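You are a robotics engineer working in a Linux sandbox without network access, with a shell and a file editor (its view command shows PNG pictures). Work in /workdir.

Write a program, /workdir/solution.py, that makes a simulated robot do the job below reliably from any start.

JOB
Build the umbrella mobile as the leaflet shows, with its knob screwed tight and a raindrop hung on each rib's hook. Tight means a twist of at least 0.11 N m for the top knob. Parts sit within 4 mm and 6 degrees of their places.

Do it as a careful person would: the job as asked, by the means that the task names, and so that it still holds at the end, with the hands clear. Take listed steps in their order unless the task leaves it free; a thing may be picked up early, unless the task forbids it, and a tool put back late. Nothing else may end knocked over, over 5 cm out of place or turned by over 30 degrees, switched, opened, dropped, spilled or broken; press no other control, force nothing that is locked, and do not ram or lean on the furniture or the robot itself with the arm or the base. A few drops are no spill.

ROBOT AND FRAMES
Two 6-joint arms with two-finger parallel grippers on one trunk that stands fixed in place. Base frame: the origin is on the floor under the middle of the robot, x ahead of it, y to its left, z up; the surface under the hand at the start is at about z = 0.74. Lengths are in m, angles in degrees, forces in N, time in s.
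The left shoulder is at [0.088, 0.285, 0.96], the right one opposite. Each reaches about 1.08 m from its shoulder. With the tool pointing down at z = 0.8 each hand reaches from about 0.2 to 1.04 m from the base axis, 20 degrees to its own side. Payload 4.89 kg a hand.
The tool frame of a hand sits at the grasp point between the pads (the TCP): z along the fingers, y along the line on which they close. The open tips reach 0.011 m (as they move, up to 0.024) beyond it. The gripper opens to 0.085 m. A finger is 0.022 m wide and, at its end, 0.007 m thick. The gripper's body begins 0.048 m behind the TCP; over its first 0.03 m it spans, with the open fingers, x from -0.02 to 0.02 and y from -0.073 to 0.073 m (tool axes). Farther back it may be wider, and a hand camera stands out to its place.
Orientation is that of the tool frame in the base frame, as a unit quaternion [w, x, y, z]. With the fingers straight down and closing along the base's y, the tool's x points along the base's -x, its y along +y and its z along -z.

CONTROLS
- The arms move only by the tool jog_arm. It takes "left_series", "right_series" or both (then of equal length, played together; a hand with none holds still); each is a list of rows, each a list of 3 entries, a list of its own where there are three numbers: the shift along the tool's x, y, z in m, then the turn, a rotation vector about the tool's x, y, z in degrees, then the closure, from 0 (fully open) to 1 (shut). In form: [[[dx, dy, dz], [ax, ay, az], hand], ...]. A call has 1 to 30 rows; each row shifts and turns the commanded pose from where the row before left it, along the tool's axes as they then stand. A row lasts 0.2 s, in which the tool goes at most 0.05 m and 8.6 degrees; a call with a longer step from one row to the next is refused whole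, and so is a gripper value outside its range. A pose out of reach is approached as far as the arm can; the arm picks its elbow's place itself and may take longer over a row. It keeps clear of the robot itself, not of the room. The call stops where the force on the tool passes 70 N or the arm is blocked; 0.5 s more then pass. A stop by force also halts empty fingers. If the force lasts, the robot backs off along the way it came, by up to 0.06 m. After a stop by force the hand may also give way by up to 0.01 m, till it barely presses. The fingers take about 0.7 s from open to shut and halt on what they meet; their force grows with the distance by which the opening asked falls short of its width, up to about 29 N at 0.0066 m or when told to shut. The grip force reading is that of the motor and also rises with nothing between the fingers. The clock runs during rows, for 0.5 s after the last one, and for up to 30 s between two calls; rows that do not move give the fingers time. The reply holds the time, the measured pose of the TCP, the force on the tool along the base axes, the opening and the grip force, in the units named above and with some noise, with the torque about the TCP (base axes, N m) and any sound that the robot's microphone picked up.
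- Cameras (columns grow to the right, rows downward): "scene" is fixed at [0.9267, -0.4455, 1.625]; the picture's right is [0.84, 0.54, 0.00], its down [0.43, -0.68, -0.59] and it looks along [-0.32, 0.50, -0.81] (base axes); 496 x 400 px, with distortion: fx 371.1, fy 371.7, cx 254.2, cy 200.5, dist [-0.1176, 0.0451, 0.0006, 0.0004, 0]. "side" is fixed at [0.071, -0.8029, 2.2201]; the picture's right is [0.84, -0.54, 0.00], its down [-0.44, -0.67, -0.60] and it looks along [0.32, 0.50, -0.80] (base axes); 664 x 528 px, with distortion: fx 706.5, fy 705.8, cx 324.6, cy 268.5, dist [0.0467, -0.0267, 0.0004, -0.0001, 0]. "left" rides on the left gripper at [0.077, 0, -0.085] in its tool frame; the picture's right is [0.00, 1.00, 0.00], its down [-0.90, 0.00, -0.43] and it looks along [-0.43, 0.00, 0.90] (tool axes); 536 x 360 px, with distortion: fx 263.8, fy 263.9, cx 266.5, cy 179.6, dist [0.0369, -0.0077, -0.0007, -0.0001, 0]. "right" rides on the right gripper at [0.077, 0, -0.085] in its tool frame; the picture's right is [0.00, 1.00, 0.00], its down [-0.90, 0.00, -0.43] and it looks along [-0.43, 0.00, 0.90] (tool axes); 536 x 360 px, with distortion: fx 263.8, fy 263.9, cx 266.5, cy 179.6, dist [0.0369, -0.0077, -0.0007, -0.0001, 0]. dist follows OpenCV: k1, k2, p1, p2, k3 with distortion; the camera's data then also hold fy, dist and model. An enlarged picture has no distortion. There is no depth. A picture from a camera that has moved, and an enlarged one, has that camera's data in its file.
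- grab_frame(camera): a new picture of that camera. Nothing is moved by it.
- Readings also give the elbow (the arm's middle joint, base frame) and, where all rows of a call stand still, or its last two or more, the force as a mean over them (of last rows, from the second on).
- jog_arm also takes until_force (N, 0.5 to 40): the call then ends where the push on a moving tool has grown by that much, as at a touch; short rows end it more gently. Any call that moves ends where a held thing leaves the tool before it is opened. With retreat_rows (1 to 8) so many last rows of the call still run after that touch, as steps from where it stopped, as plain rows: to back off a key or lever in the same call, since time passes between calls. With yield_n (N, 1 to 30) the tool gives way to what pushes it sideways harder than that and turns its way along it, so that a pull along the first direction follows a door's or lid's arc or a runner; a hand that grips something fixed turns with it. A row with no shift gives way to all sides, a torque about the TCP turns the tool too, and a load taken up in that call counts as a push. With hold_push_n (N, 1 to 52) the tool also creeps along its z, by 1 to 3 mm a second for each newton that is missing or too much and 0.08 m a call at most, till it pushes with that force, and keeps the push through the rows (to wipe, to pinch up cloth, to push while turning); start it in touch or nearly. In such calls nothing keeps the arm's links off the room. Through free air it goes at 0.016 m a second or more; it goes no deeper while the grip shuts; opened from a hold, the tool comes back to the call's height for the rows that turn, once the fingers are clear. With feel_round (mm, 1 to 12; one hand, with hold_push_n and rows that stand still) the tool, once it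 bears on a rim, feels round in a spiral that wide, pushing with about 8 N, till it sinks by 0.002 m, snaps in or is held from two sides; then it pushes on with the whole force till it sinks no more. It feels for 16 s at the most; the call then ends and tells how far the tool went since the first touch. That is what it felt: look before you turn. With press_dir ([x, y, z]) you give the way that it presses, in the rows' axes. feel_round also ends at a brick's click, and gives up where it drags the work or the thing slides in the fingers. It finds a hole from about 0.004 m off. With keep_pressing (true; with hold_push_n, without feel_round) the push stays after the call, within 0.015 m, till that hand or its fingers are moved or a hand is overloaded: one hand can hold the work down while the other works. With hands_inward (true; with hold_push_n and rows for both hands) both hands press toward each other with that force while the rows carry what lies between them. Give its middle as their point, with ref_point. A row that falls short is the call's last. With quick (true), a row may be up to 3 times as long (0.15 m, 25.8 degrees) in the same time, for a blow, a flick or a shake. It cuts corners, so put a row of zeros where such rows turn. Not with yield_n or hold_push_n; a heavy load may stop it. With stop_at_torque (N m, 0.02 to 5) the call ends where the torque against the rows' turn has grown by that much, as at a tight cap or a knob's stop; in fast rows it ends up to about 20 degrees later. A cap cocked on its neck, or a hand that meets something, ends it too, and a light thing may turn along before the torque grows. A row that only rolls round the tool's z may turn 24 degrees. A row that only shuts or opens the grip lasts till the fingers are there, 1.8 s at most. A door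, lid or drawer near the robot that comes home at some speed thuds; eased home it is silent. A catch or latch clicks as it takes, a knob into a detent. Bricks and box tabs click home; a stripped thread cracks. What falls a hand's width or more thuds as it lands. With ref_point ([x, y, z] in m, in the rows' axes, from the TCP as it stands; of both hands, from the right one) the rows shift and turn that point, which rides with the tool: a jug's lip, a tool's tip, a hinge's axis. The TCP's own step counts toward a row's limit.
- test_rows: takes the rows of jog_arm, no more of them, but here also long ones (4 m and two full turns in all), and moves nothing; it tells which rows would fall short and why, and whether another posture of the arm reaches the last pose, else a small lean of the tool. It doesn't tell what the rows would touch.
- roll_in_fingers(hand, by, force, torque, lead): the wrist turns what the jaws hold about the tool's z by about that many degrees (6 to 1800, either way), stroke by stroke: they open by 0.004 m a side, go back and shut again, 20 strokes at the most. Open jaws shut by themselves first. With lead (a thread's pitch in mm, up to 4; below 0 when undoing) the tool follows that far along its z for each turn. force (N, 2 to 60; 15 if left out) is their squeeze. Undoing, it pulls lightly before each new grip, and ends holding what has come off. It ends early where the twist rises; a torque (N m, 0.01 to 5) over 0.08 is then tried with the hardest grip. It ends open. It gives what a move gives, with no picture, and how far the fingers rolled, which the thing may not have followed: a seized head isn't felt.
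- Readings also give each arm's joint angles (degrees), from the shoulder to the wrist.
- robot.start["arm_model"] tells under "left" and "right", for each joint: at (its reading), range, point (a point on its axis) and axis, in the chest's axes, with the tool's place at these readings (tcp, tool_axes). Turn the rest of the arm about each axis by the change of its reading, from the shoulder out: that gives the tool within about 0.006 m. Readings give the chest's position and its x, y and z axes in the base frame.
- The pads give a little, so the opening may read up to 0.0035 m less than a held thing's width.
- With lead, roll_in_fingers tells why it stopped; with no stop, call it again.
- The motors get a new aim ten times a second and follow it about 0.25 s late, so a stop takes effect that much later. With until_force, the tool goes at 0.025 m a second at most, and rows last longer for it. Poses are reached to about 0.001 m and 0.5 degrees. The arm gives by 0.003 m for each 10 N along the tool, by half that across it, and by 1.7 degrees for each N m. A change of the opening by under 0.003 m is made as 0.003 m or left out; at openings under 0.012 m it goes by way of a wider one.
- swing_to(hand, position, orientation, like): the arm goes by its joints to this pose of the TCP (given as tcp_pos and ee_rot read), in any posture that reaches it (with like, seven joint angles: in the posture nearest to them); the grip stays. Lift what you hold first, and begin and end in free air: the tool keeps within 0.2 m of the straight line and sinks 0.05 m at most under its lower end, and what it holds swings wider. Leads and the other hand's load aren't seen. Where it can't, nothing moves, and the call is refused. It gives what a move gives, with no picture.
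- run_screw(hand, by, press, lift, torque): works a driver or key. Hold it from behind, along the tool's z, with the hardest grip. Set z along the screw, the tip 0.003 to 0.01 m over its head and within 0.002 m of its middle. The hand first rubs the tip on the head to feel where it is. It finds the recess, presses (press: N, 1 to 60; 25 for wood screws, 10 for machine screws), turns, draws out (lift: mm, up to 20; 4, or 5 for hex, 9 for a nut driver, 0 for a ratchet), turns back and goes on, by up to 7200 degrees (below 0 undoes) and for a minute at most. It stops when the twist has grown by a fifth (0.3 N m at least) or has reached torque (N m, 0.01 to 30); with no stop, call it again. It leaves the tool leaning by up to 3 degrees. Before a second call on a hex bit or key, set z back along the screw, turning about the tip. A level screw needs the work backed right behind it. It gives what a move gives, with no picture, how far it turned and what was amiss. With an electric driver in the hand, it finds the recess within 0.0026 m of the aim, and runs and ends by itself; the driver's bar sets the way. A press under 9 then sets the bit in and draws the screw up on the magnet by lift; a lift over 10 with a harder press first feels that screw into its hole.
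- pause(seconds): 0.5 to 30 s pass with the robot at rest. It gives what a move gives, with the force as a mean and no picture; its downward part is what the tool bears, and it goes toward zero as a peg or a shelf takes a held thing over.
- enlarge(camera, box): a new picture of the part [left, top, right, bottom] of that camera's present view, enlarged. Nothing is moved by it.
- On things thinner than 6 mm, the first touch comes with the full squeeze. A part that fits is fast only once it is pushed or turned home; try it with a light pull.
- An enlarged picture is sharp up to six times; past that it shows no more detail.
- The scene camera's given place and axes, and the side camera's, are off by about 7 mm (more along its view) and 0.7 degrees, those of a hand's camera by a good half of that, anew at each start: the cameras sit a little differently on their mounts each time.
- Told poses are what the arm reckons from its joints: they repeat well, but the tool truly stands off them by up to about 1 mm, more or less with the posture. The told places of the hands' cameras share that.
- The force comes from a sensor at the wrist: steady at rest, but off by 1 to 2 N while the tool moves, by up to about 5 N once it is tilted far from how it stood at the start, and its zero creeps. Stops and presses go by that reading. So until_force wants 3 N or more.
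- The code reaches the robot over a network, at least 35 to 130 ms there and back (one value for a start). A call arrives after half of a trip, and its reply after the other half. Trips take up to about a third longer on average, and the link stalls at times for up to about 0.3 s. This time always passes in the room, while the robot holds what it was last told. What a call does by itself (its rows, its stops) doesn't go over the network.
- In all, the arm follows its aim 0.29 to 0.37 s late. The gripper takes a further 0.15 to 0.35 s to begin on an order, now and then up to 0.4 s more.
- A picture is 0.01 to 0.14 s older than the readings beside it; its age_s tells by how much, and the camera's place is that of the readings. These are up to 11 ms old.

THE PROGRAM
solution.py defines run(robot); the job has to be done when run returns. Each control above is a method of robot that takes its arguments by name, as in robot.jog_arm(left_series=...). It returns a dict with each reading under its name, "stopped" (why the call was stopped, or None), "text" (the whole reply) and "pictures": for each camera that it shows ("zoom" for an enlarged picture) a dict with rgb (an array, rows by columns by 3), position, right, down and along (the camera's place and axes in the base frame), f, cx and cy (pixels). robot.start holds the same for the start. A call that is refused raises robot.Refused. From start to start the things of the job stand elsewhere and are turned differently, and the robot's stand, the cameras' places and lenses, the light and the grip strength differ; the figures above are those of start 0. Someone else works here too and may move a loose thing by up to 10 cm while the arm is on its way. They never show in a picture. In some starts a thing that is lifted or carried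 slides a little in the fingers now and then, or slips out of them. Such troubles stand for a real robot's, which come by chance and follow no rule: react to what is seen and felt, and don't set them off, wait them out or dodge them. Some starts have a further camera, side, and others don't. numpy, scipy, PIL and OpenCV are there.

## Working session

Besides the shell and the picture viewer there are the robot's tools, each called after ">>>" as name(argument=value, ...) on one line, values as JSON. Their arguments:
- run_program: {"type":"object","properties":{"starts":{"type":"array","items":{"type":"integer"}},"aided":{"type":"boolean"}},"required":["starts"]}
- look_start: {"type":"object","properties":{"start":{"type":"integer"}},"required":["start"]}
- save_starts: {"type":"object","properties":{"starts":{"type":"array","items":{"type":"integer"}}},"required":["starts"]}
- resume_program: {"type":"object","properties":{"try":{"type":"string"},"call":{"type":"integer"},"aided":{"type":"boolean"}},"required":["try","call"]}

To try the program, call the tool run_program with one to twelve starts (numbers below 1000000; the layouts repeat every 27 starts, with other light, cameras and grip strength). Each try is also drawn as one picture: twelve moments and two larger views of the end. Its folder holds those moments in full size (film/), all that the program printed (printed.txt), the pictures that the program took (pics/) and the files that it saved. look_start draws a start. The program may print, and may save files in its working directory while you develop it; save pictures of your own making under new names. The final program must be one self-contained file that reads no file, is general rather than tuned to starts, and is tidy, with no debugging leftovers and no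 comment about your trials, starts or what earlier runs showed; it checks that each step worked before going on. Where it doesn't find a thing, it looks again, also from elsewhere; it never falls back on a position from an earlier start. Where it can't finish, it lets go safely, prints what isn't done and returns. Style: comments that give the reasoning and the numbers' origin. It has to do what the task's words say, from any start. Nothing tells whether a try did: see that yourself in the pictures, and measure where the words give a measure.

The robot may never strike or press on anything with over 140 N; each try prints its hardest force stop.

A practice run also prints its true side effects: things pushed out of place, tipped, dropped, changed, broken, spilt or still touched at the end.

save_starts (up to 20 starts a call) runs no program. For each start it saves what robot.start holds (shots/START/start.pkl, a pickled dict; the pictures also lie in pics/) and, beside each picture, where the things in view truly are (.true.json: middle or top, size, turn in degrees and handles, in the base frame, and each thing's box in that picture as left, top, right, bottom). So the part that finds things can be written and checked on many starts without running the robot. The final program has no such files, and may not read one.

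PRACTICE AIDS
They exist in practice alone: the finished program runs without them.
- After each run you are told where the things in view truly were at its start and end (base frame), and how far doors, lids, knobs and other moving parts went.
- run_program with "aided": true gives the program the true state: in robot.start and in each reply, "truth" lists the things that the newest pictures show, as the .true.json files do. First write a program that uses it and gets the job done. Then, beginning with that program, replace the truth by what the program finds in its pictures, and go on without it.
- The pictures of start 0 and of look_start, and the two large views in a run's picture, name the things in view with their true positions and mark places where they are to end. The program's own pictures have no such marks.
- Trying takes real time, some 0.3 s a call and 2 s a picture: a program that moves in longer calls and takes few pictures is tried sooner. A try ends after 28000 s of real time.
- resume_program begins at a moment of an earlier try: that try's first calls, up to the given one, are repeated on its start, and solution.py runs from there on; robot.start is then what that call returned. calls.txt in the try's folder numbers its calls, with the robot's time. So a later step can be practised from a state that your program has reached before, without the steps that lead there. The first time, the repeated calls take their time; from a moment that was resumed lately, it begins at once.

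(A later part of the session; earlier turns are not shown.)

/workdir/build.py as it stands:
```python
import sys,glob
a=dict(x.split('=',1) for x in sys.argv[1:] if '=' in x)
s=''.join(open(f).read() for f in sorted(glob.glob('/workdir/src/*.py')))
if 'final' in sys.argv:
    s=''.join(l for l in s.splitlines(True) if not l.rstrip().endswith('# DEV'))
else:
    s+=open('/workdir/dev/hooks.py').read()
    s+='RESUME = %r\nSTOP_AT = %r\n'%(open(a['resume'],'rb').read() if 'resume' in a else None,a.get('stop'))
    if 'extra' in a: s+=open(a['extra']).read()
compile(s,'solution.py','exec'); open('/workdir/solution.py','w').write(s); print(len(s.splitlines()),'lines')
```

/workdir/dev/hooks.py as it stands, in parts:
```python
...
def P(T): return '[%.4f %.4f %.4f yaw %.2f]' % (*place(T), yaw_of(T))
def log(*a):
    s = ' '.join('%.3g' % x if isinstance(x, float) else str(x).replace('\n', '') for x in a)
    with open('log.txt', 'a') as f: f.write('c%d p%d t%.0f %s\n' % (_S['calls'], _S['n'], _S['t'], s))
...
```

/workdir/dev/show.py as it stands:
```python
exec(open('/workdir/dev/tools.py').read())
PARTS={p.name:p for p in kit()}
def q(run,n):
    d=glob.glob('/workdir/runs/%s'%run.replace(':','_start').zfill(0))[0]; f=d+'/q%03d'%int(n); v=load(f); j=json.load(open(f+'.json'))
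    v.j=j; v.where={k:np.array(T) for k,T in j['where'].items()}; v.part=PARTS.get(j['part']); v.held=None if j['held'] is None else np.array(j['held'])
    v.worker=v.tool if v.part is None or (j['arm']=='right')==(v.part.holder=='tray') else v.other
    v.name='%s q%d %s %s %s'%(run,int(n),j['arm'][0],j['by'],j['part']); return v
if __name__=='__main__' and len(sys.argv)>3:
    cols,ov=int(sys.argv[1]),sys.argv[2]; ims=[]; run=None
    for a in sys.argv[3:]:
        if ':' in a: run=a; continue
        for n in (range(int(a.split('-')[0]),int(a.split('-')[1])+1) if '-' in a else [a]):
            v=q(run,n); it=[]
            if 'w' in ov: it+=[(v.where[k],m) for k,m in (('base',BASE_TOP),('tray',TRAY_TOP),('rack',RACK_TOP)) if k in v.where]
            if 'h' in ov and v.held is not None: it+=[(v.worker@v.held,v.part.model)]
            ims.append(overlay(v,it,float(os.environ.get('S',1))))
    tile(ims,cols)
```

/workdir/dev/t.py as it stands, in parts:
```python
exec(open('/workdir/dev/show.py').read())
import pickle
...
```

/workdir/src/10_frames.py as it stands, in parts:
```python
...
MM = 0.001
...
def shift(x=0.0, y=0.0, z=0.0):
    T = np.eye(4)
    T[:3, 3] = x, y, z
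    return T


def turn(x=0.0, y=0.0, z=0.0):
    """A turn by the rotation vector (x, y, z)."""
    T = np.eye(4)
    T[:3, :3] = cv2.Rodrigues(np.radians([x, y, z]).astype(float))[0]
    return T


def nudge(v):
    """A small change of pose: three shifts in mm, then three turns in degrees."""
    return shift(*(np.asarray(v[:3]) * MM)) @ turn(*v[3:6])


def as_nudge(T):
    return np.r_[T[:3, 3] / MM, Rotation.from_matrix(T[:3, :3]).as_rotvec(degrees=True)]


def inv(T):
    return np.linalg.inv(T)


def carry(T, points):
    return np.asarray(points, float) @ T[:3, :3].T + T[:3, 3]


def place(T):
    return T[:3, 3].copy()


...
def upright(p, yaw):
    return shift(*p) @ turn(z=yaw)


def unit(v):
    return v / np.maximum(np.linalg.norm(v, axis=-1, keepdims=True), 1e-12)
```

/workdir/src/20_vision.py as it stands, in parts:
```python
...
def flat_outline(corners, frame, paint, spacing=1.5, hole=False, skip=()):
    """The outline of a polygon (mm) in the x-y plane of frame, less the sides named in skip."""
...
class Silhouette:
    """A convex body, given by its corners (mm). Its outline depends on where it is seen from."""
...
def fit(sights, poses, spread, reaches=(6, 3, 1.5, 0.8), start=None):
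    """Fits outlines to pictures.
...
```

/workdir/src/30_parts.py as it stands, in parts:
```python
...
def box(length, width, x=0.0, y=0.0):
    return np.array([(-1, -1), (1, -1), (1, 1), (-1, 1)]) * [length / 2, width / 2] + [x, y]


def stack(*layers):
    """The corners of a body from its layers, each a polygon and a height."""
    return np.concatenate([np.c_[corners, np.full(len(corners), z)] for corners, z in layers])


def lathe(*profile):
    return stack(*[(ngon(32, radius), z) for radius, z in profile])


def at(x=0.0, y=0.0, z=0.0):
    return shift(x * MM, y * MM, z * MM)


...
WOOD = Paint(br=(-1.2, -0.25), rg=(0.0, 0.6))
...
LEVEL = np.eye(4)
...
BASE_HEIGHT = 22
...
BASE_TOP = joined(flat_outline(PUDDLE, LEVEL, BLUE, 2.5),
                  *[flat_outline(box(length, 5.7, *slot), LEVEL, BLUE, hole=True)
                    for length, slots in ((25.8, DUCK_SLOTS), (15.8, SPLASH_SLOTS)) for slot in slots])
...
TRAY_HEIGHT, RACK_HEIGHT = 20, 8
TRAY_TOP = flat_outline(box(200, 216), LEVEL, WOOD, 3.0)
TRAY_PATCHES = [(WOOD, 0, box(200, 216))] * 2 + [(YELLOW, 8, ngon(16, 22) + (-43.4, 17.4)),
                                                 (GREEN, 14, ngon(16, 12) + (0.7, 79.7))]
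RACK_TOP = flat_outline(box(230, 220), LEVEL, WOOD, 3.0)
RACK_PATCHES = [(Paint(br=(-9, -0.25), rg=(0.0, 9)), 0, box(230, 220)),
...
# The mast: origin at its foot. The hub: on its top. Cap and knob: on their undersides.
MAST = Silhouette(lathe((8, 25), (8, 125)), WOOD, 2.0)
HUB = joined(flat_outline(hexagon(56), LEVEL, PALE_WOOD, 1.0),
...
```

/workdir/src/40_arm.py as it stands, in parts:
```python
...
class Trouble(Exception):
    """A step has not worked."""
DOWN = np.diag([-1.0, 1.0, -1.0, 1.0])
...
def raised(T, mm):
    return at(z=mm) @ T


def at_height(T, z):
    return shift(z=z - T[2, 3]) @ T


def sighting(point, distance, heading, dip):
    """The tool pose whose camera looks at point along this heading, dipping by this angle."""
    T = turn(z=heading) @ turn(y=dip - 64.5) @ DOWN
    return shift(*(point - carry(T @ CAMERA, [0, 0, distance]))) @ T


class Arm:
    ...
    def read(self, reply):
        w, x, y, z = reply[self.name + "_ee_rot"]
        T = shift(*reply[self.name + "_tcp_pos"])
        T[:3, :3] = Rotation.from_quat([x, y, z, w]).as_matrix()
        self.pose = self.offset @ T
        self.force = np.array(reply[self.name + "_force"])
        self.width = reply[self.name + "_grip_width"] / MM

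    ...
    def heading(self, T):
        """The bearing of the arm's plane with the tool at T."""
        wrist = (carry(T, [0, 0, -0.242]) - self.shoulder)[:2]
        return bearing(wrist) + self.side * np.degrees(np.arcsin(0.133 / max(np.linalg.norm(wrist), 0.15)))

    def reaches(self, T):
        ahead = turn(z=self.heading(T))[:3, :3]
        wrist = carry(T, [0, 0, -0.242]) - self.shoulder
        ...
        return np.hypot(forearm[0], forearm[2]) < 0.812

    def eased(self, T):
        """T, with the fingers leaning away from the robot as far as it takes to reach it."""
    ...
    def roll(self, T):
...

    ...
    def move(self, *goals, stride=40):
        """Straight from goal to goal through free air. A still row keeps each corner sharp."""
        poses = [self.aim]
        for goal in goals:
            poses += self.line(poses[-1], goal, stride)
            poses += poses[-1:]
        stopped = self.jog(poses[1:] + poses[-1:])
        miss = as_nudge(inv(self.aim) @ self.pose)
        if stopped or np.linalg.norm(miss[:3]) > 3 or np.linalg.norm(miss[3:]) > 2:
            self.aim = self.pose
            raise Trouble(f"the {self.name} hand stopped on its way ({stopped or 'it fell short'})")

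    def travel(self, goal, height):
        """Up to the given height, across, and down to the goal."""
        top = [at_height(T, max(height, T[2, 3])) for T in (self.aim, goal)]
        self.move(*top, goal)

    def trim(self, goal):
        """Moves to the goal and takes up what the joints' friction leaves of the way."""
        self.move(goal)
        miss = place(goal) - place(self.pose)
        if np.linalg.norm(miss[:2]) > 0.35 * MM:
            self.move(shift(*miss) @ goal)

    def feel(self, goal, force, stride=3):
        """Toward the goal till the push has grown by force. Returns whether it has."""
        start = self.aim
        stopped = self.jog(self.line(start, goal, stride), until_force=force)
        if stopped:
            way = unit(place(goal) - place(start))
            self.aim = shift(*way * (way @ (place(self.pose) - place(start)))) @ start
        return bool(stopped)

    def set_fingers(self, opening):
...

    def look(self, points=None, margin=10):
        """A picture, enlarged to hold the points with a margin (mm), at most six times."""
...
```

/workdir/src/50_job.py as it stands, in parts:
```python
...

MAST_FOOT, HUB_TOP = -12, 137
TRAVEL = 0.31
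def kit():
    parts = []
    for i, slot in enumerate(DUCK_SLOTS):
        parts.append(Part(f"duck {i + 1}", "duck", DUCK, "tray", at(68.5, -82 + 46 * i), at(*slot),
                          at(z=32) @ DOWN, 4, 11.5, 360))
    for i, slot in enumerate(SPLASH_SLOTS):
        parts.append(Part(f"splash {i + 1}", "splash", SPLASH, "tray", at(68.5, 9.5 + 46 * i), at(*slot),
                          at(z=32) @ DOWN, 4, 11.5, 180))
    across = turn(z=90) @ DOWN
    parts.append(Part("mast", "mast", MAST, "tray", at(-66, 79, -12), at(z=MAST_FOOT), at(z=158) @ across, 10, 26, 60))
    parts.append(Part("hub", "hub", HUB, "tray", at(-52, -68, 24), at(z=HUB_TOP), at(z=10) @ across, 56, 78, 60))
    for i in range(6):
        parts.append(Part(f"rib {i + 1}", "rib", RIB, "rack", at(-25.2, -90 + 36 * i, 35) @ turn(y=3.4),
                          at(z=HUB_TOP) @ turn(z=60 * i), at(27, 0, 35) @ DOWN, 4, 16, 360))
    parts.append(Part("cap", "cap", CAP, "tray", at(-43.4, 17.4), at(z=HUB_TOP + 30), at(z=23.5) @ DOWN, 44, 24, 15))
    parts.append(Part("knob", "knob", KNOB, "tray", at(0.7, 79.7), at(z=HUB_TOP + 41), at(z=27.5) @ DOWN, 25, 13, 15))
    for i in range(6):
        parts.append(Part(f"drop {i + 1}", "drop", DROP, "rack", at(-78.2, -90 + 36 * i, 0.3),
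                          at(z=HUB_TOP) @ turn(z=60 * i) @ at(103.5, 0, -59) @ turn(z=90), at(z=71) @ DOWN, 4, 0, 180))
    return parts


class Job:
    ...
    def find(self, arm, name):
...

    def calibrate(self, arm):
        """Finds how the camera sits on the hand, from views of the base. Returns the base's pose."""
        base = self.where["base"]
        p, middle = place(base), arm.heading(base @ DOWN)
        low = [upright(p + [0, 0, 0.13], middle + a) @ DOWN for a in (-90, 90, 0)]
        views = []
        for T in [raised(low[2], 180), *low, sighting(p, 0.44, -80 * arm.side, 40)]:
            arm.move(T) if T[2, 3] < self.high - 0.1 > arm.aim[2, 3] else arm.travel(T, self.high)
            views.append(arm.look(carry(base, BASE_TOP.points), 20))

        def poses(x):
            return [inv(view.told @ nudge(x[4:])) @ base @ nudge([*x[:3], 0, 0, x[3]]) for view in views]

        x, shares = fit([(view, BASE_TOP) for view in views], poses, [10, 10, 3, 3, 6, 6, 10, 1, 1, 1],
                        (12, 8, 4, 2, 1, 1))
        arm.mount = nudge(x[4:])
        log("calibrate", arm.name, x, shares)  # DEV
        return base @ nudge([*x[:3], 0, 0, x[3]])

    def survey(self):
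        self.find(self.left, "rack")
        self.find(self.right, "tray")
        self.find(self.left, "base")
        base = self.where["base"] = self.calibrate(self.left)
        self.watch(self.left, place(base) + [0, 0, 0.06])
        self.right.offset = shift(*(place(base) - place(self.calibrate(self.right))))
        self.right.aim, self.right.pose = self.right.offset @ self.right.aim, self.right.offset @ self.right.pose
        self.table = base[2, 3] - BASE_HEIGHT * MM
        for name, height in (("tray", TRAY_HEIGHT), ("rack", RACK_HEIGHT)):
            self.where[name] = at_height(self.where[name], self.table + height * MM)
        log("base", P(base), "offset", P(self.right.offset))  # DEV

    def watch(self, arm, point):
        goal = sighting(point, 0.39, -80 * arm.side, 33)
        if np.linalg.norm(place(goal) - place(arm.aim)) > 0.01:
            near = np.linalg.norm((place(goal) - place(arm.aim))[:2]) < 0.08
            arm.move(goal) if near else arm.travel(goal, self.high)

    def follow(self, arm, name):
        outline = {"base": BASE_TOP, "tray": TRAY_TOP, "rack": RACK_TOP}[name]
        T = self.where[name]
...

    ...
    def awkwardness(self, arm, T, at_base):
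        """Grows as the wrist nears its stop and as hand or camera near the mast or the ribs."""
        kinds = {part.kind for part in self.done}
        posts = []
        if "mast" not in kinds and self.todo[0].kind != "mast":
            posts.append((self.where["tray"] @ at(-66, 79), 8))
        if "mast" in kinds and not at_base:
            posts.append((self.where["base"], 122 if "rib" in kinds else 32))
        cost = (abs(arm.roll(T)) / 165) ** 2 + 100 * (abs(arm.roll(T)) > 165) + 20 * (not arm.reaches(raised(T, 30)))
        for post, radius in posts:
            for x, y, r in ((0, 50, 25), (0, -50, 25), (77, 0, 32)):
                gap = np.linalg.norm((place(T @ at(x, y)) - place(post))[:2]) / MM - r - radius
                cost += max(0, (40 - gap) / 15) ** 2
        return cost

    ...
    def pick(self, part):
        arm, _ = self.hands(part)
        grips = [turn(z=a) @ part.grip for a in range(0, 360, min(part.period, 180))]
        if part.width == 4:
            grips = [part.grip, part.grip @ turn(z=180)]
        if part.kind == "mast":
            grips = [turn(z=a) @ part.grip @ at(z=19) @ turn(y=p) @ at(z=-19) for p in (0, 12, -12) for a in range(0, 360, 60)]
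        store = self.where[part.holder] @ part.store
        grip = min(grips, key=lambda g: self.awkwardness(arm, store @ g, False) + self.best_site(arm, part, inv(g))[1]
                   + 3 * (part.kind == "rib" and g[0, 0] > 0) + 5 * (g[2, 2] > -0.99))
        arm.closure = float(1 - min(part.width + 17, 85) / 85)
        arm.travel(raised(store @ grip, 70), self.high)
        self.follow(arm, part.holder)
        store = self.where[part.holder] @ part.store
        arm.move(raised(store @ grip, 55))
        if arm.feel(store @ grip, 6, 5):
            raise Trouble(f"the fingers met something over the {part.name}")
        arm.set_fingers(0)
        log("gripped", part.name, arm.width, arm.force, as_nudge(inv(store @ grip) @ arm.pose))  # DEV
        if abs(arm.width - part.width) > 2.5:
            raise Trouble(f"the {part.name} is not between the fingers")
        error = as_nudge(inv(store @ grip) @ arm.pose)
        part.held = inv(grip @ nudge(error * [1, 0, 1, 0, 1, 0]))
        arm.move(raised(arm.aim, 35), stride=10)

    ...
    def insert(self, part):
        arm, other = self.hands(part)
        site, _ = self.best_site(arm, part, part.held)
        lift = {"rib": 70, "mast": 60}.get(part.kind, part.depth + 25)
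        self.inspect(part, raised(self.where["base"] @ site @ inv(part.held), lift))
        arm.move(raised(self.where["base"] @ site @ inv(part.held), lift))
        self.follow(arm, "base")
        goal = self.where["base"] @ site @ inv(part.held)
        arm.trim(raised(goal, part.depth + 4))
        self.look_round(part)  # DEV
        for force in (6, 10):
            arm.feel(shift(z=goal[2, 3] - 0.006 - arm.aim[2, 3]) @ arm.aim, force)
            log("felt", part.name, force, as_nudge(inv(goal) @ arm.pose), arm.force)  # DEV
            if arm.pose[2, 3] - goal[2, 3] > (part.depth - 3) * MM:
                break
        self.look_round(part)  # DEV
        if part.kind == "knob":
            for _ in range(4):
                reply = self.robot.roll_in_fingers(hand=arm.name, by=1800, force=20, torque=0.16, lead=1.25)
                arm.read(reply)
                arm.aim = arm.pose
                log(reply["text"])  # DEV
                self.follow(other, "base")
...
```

View /workdir/v/a.png

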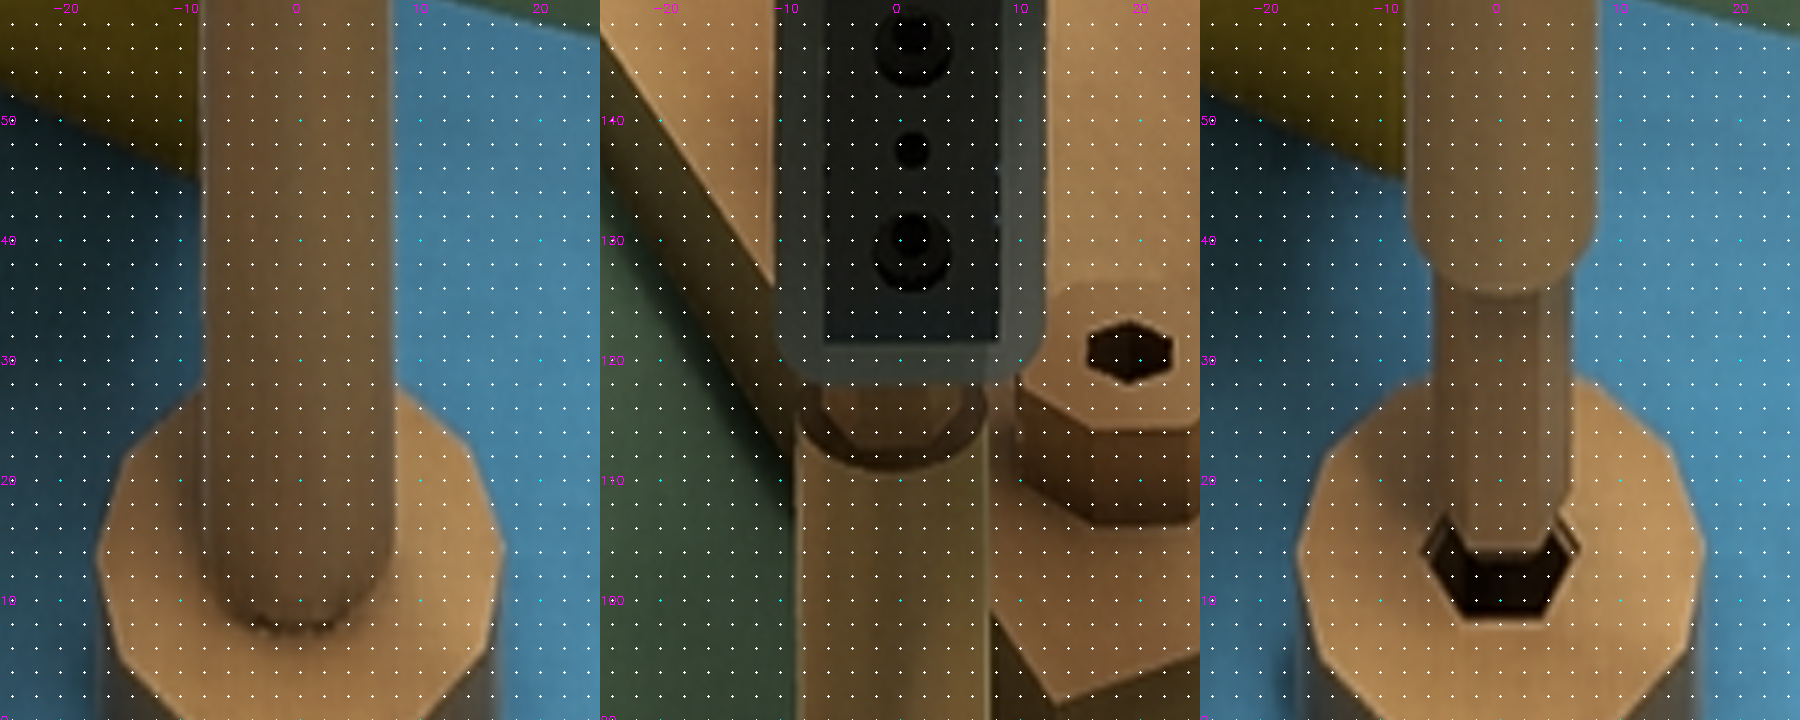

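View /workdir/v/b.png

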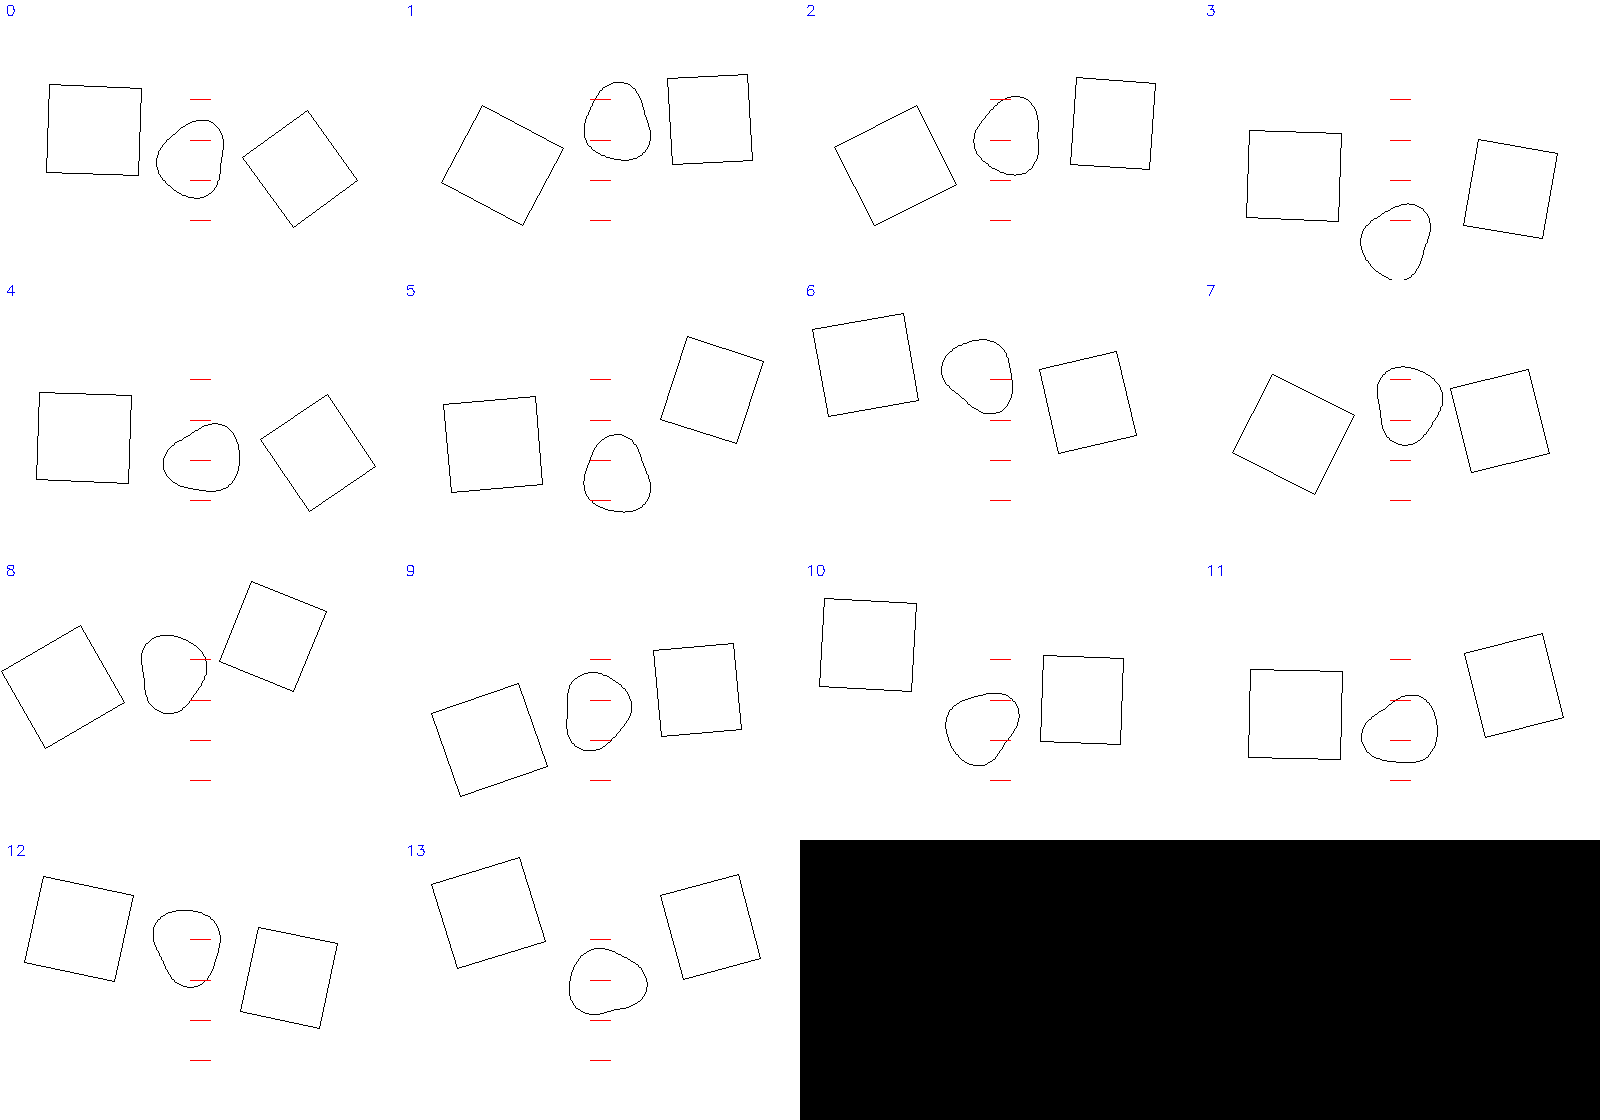

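```bash
cd /workdir && python3 - <<'EOF'
s=open('src/30_parts.py').read()
s=s.replace("TRAY_TOP = flat_outline(box(200, 216), LEVEL, WOOD, 3.0)","TRAY = Silhouette(stack((box(200, 216), 0), (box(200, 216), -TRAY_HEIGHT)), WOOD, 3.0)")
s=s.replace("RACK_TOP = flat_outline(box(230, 220), LEVEL, WOOD, 3.0)","RACK = Silhouette(stack((box(230, 220), 0), (box(230, 220), -RACK_HEIGHT)), WOOD, 3.0)")
s=s.replace("MAST = Silhouette(lathe((8, 25), (8, 125)), WOOD, 2.0)","MAST = Silhouette(lathe((8, 23.5), (8, 125.5)), WOOD, 2.0)")
open('src/30_parts.py','w').write(s)
s=open('src/40_arm.py').read()
a=s.index("        miss = as_nudge(inv(self.aim) @ self.pose)"); b=s.index("    def travel(")
s=s[:a]+'''        miss = as_nudge(inv(self.aim) @ self.pose)
        if stopped or np.linalg.norm(miss[:3]) > 4 or np.linalg.norm(miss[3:]) > 2:
            self.aim = self.pose
            raise Trouble(f"the {self.name} hand stopped on its way ({stopped or 'it fell short'})")
        # Rows are relative, so the pose that the robot holds has to be reckoned along. Half of
        # what is missing is put down to that reckoning, the rest to friction in the joints.
        self.aim = shift(*(place(self.pose) - place(self.aim)) / 2) @ self.aim

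'''+s[b:]
a=s.index("    def trim("); b=s.index("    def feel(")
s=s[:a]+'''    def trim(self, goal, tip=(0, 0, 0)):
        """Moves to the goal, and once more if the tip (in the tool's frame) is left beside its place."""
        self.move(goal)
        miss = carry(goal, tip) - carry(self.pose, tip)
        if np.linalg.norm(miss[:2]) > 0.35 * MM:
            self.move(shift(*miss) @ self.aim)

'''+s[b:]
open('src/40_arm.py','w').write(s)

s=open('src/50_job.py').read()
s=s.replace("TRAY_TOP","TRAY").replace("RACK_TOP","RACK").replace("MAST_FOOT, HUB_TOP = -12, 137","MAST_FOOT, HUB_TOP = -9.5, 140").replace("at(-66, 79, -12)","at(-66, 79, -12.5)").replace("@ across, 10, 26, 60","@ across, 10, 23.5, 60")
a=s.index("    def calibrate("); b=s.index("    def watch(")
s=s[:a]+'''    def calibrate(self, arm):
        """Finds how the camera sits on the hand, from views of the base. Returns the base's pose."""
        base = self.where["base"]
        p, middle = place(base), arm.heading(base @ DOWN)
        views = []

        def view_from(*goals):
            arm.move(*goals)
            views.append(arm.look(carry(base, BASE_TOP.points), 20))

        for aside in (-0.03, 0.13):
            view_from(upright(p + [-0.03, aside * arm.side, 0.3], middle) @ DOWN)
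        low = [arm.eased(upright(p + [0, 0, 0.13], middle) @ DOWN) @ turn(z=a) for a in (0, 100, -100)]
        view_from(at_height(low[0], self.high), low[0])
        view_from(low[1])
        view_from(low[2])
        # The shut fingertips, 24.5 mm beyond the TCP, find the height of the base's top.
        arm.closure = 1.0
        spot = upright(p + [-0.04, 0.02 * arm.side, 0.0245], middle) @ DOWN
        arm.move(raised(spot, 50), raised(spot, 15))
        if not arm.feel(raised(spot, -12), 4, 2):
            raise Trouble("the base is not where it was seen")
        base = at_height(base, carry(arm.pose, [0, 0, 0.0245])[2])
        arm.closure = 0.0
        view_from(at_height(arm.aim, self.high), sighting(p, 0.44, -80 * arm.side, 40))

        # The three low views differ by a roll of the wrist alone and agree exactly. The others
        # are taken in other postures, and each may be off by a fraction of a millimetre.
        def poses(x):
            slack = [x[10:13], x[13:16], *np.zeros((3, 3)), x[16:19]]
            scale = np.diag([1 + x[19] / 100] * 3 + [1])
            return [inv(view.told @ nudge(x[:6])) @ at(*s) @ base @ nudge([*x[6:9], 0, 0, x[9]]) @ scale
                    for view, s in zip(views, slack)]

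        x, shares = fit([(view, BASE_TOP) for view in views], poses,
                        [5, 5, 8, 0.6, 0.6, 0.6, 10, 10, 0.2, 3] + [0.3] * 9 + [0.3], (12, 8, 4, 2, 1, 1))
        arm.mount = nudge(x[:6])
        log("calibrate", arm.name, base[2, 3] * 1000 - 762, x, shares)  # DEV
        return base @ nudge([*x[6:9], 0, 0, x[9]])

    def room_for_base(self, p):
        """The gap (mm) that the base, standing at p, leaves to the tray and the rack."""
        rim = carry(shift(*p - place(self.where["base"])) @ self.where["base"], BASE_TOP.points)
        return min(np.linalg.norm(np.maximum(np.abs(carry(inv(self.where[name]), rim)[:, :2]) - board.points.max(0)[:2], 0),
                                  axis=1).min() for name, board in (("tray", TRAY), ("rack", RACK))) / MM

    def draw_base_near(self):
        """Sets the base nearer if the hands could not reach all round the finished mobile."""
        def within_reach(p):
            return all(arm.reaches(upright(p + [*0.135 * unit(p[:2] - arm.shoulder[:2]), 0.17], 0) @ DOWN)
                       for arm in (self.left, self.right))

        now = place(self.where["base"])
        if within_reach(now):
            return
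        spots = [now + [x, y, 0] for x in np.arange(-0.3, 0, 0.01) for y in np.arange(-0.1, 0.1, 0.01)]
        spots = [p for p in spots if within_reach(p + [0.01, 0, 0])
                 and all(self.room_for_base(q) > 6 for q in np.linspace(now, p, 6)[1:])]
        if not spots:
            raise Trouble("there is no room for the base within reach")
        goal = min(spots, key=lambda p: np.linalg.norm(p - now) / MM + 3 * max(0, 35 - self.room_for_base(p)))
        arm = self.left
        # The collar has twelve flats, 33 mm across; the fingertips stay 2 mm over the base's top.
        grip = min((self.where["base"] @ at(z=25.5) @ turn(z=a) @ DOWN for a in range(15, 360, 30)),
                   key=lambda T: abs(arm.roll(T)))
        arm.closure = 1 - 60 / 85
        arm.travel(raised(grip, 70), self.high)
        self.follow(arm, "base")
        grip = shift(*place(self.where["base"]) - now) @ grip
        way = goal - place(self.where["base"])
        arm.move(raised(grip, 25))
        arm.feel(grip, 6, 5)
        arm.set_fingers(0)
        log("collar", arm.width, way)  # DEV
        arm.move(raised(grip, 4), shift(*way) @ raised(grip, 4), stride=12)
        log("base weight", arm.force)  # DEV
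        arm.feel(shift(*way) @ raised(grip, -1), 6, 1.5)
        arm.set_fingers(60)
        self.where["base"] = shift(*way) @ self.where["base"]
        arm.move(raised(arm.aim, 90))
        self.follow(arm, "base")
        arm.move(at_height(arm.aim, self.high))

    def survey(self):
        self.find(self.left, "rack")
        self.find(self.right, "tray")
        self.find(self.left, "base")
        self.draw_base_near()
        base = self.where["base"] = self.calibrate(self.left)
        self.watch(self.left, place(base) + [0, 0, 0.06])
        self.right.offset = shift(*(place(base) - place(self.calibrate(self.right))))
        self.right.aim, self.right.pose = self.right.offset @ self.right.aim, self.right.offset @ self.right.pose
        self.table = base[2, 3] - BASE_HEIGHT * MM
        for name, height in (("tray", TRAY_HEIGHT), ("rack", RACK_HEIGHT)):
            self.where[name] = at_height(self.where[name], self.table + height * MM)
        log("base", P(base), "offset", P(self.right.offset))  # DEV

'''+s[b:]
s=s.replace("for p in (0, 12, -12) for a","for p in (0, 12, -12, 22, -22) for a").replace("5 * (g[2, 2] > -0.99))","200 * (1 + g[2, 2]))").replace("20 * (not arm.reaches","50 * (not arm.reaches")
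s=s.replace("        arm.move(raised(store @ grip, 55))\n","        arm.trim(raised(store @ grip, 40))\n")
s=s.replace("if arm.feel(store @ grip, 6, 5):","if arm.feel(shift(*place(arm.aim) - place(arm.pose)) @ store @ grip, 6, 5):")
s=s.replace("arm.trim(raised(goal, part.depth + 4))","arm.trim(raised(goal, part.depth + 4), place(part.held))")
s=s.replace("        if arm.pose[2, 3] - goal[2, 3] > (part.depth - 3) * MM:\n                break","        if arm.pose[2, 3] - goal[2, 3] < 1.5 * MM:\n                break")
s=s.replace("for force in (6, 10):","for force in (6, 12):")
open('src/50_job.py','w').write(s)
s=open('dev/show.py').read().replace("TRAY_TOP","TRAY").replace("RACK_TOP","RACK"); open('dev/show.py','w').write(s)
EOF
python3 build.py
```

```text
972 lines
```

>>> run_program(starts=[0,6,8])

```text
start 0: the program ran to its end; ended at 122 s after 65 calls; force stops 0; side effects: none; picture: runs/010_start0/film.png
truly, at the start (base frame, m): puddle base middle [0.659, 0.022, 0.758], turned -18.0 degrees; plywood duck middle [0.6, -0.352, 0.772], turned -54.0 degrees; plywood duck middle [0.637, -0.326, 0.772], turned -54.0 degrees; plywood splash middle [0.674, -0.299, 0.772], turned -54.0 degrees; plywood splash middle [0.712, -0.272, 0.772], turned -54.0 degrees; mobile mast middle [0.653, -0.149, 0.849], turned -54.0 degrees; slotted hub middle [0.541, -0.246, 0.772], turned -54.0 degrees; umbrella rib middle [0.634, 0.234, 0.782], turned -92.0 degrees; hanging raindrop middle [0.639, 0.349, 0.781], turned -92.0 degrees; umbrella rib middle [0.67, 0.233, 0.782], turned -92.0 degrees; hanging raindrop middle [0.675, 0.348, 0.781], turned -92.0 degrees; umbrella rib middle [0.706, 0.231, 0.782], turned -92.0 degrees; hanging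 raindrop middle [0.711, 0.346, 0.781], turned -92.0 degrees; umbrella rib middle [0.742, 0.23, 0.782], turned -92.0 degrees; hanging raindrop middle [0.747, 0.345, 0.781], turned -92.0 degrees; umbrella rib middle [0.778, 0.228, 0.782], turned -92.0 degrees
truly, at the end (base frame, m): puddle base middle [0.659, 0.022, 0.758], turned -18.0 degrees; plywood duck middle [0.683, -0.034, 0.774], turned -18.0 degrees; plywood duck middle [0.647, -0.174, 0.766], turned -44.0 degrees; plywood splash middle [0.674, -0.299, 0.772], turned -54.0 degrees; plywood splash middle [0.712, -0.272, 0.772], turned -54.0 degrees; mobile mast middle [0.653, -0.149, 0.849], turned -54.0 degrees; slotted hub middle [0.541, -0.246, 0.772], turned -54.0 degrees; umbrella rib middle [0.634, 0.234, 0.782], turned -92.0 degrees; hanging raindrop middle [0.639, 0.349, 0.781], turned -92.0 degrees; umbrella rib middle [0.67, 0.233, 0.782], turned -92.0 degrees; hanging raindrop middle [0.675, 0.348, 0.781], turned -92.0 degrees; umbrella rib middle [0.706, 0.231, 0.782], turned -92.0 degrees; hanging raindrop middle [0.711, 0.346, 0.781], turned -92.0 degrees; umbrella rib middle [0.742, 0.23, 0.782], turned -92.0 degrees; hanging raindrop middle [0.747, 0.345, 0.781], turned -92.0 degrees; umbrella rib middle [0.778, 0.228, 0.782], turned -92.0 degrees
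Not done: duck 2, splash 1, splash 2, mast, hub, rib 1, rib 2, rib 3, rib 4, rib 5, rib 6, cap, knob, drop 1, drop 2, drop 3, drop 4, drop 5, drop 6 - the right hand stopped on its way (stopped in row 14 (right hand): the held thing left the tool; the commanded pose is now the measured one)

start 6: the program ran to its end; ended at 354 s after 222 calls; force stops 0; side effects: mob rib is still touched; picture: runs/010_start6/film.png
truly, at the start (base frame, m): puddle base middle [0.811, 0.045, 0.758], turned -141.0 degrees; plywood duck middle [0.682, -0.305, 0.772], turned -77.0 degrees; plywood duck middle [0.727, -0.294, 0.772], turned -77.0 degrees; plywood splash middle [0.772, -0.283, 0.772], turned -77.0 degrees; plywood splash middle [0.816, -0.272, 0.772], turned -77.0 degrees; mobile mast middle [0.808, -0.136, 0.849], turned -77.0 degrees; slotted hub middle [0.668, -0.185, 0.772], turned -77.0 degrees; umbrella rib middle [0.757, 0.285, 0.782], turned -80.0 degrees; hanging raindrop middle [0.738, 0.398, 0.781], turned -80.0 degrees; umbrella rib middle [0.793, 0.291, 0.782], turned -80.0 degrees; hanging raindrop middle [0.773, 0.404, 0.781], turned -80.0 degrees; umbrella rib middle [0.828, 0.297, 0.782], turned -80.0 degrees; hanging raindrop middle [0.809, 0.41, 0.781], turned -80.0 degrees; umbrella rib middle [0.864, 0.303, 0.782], turned -80.0 degrees; hanging raindrop middle [0.844, 0.416, 0.781], turned -80.0 degrees; umbrella rib middle [0.899, 0.309, 0.782], turned -80.0 degrees
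truly, at the end (base frame, m): puddle base middle [0.671, -0.003, 0.758], turned -141.0 degrees; plywood duck middle [0.611, 0.007, 0.774], turned -141.0 degrees; plywood duck middle [0.683, 0.067, 0.774], turned -141.0 degrees; plywood splash middle [0.654, -0.055, 0.774], turned 40.0 degrees; plywood splash middle [0.735, 0.011, 0.774], turned -141.0 degrees; mobile mast middle [0.672, 0.005, 0.853], turned -81.0 degrees; slotted hub middle [0.672, 0.005, 0.89], turned -81.0 degrees; umbrella rib middle [0.613, 0.027, 0.902], turned 159.0 degrees; hanging raindrop middle [0.738, 0.398, 0.781], turned -80.0 degrees; umbrella rib middle [0.626, -0.034, 0.92], turned -141.0 degrees; hanging raindrop middle [0.773, 0.404, 0.781], turned -80.0 degrees; umbrella rib middle [0.828, 0.297, 0.782], turned -80.0 degrees; hanging raindrop middle [0.809, 0.41, 0.781], turned -80.0 degrees; umbrella rib middle [0.864, 0.303, 0.782], turned -80.0 degrees; hanging raindrop middle [0.844, 0.416, 0.781], turned -80.0 degrees; umbrella rib middle [0.899, 0.309, 0.782], turned -80.0 degrees
Not done: rib 2, rib 3, rib 4, rib 5, rib 6, cap, knob, drop 1, drop 2, drop 3, drop 4, drop 5, drop 6 - the rib 2 is not home

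start 8: the program ran to its end; ended at 384 s after 238 calls; force stops 0; side effects: mob rib is still touched; picture: runs/010_start8/film.png
truly, at the start (base frame, m): puddle base middle [0.764, 0.067, 0.758], turned 177.0 degrees; plywood duck middle [0.756, -0.214, 0.772], turned -112.0 degrees; plywood duck middle [0.799, -0.231, 0.772], turned -112.0 degrees; plywood splash middle [0.842, -0.248, 0.772], turned -112.0 degrees; plywood splash middle [0.885, -0.264, 0.772], turned -112.0 degrees; mobile mast middle [0.957, -0.149, 0.849], turned -112.0 degrees; slotted hub middle [0.814, -0.107, 0.772], turned -112.0 degrees; umbrella rib middle [0.674, 0.267, 0.782], turned -60.0 degrees; hanging raindrop middle [0.616, 0.366, 0.781], turned -60.0 degrees; umbrella rib middle [0.705, 0.285, 0.782], turned -60.0 degrees; hanging raindrop middle [0.647, 0.385, 0.781], turned -60.0 degrees; umbrella rib middle [0.736, 0.303, 0.782], turned -60.0 degrees; hanging raindrop middle [0.678, 0.403, 0.781], turned -60.0 degrees; umbrella rib middle [0.767, 0.321, 0.782], turned -60.0 degrees; hanging raindrop middle [0.709, 0.421, 0.781], turned -60.0 degrees; umbrella rib middle [0.798, 0.339, 0.782], turned -60.0 degrees
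truly, at the end (base frame, m): puddle base middle [0.664, 0.014, 0.758], turned 177.0 degrees; plywood duck middle [0.626, 0.062, 0.774], turned 177.0 degrees; plywood duck middle [0.72, 0.057, 0.774], turned 177.0 degrees; plywood splash middle [0.616, -0.013, 0.774], turned 177.0 degrees; plywood splash middle [0.721, -0.019, 0.774], turned 177.0 degrees; mobile mast middle [0.669, 0.016, 0.854], turned -123.0 degrees; slotted hub middle [0.668, 0.016, 0.89], turned -123.0 degrees; umbrella rib middle [0.606, 0.019, 0.903], turned 177.0 degrees; hanging raindrop middle [0.616, 0.367, 0.781], turned -60.0 degrees; umbrella rib middle [0.634, -0.037, 0.901], turned -123.0 degrees; hanging raindrop middle [0.647, 0.385, 0.781], turned -60.0 degrees; umbrella rib middle [0.699, -0.039, 0.92], turned -63.0 degrees; hanging raindrop middle [0.678, 0.403, 0.781], turned -60.0 degrees; umbrella rib middle [0.767, 0.321, 0.782], turned -60.0 degrees; hanging raindrop middle [0.709, 0.421, 0.781], turned -60.0 degrees; umbrella rib middle [0.798, 0.339, 0.782], turned -60.0 degrees
Not done: rib 3, rib 4, rib 5, rib 6, cap, knob, drop 1, drop 2, drop 3, drop 4, drop 5, drop 6 - the rib 3 is not home
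```

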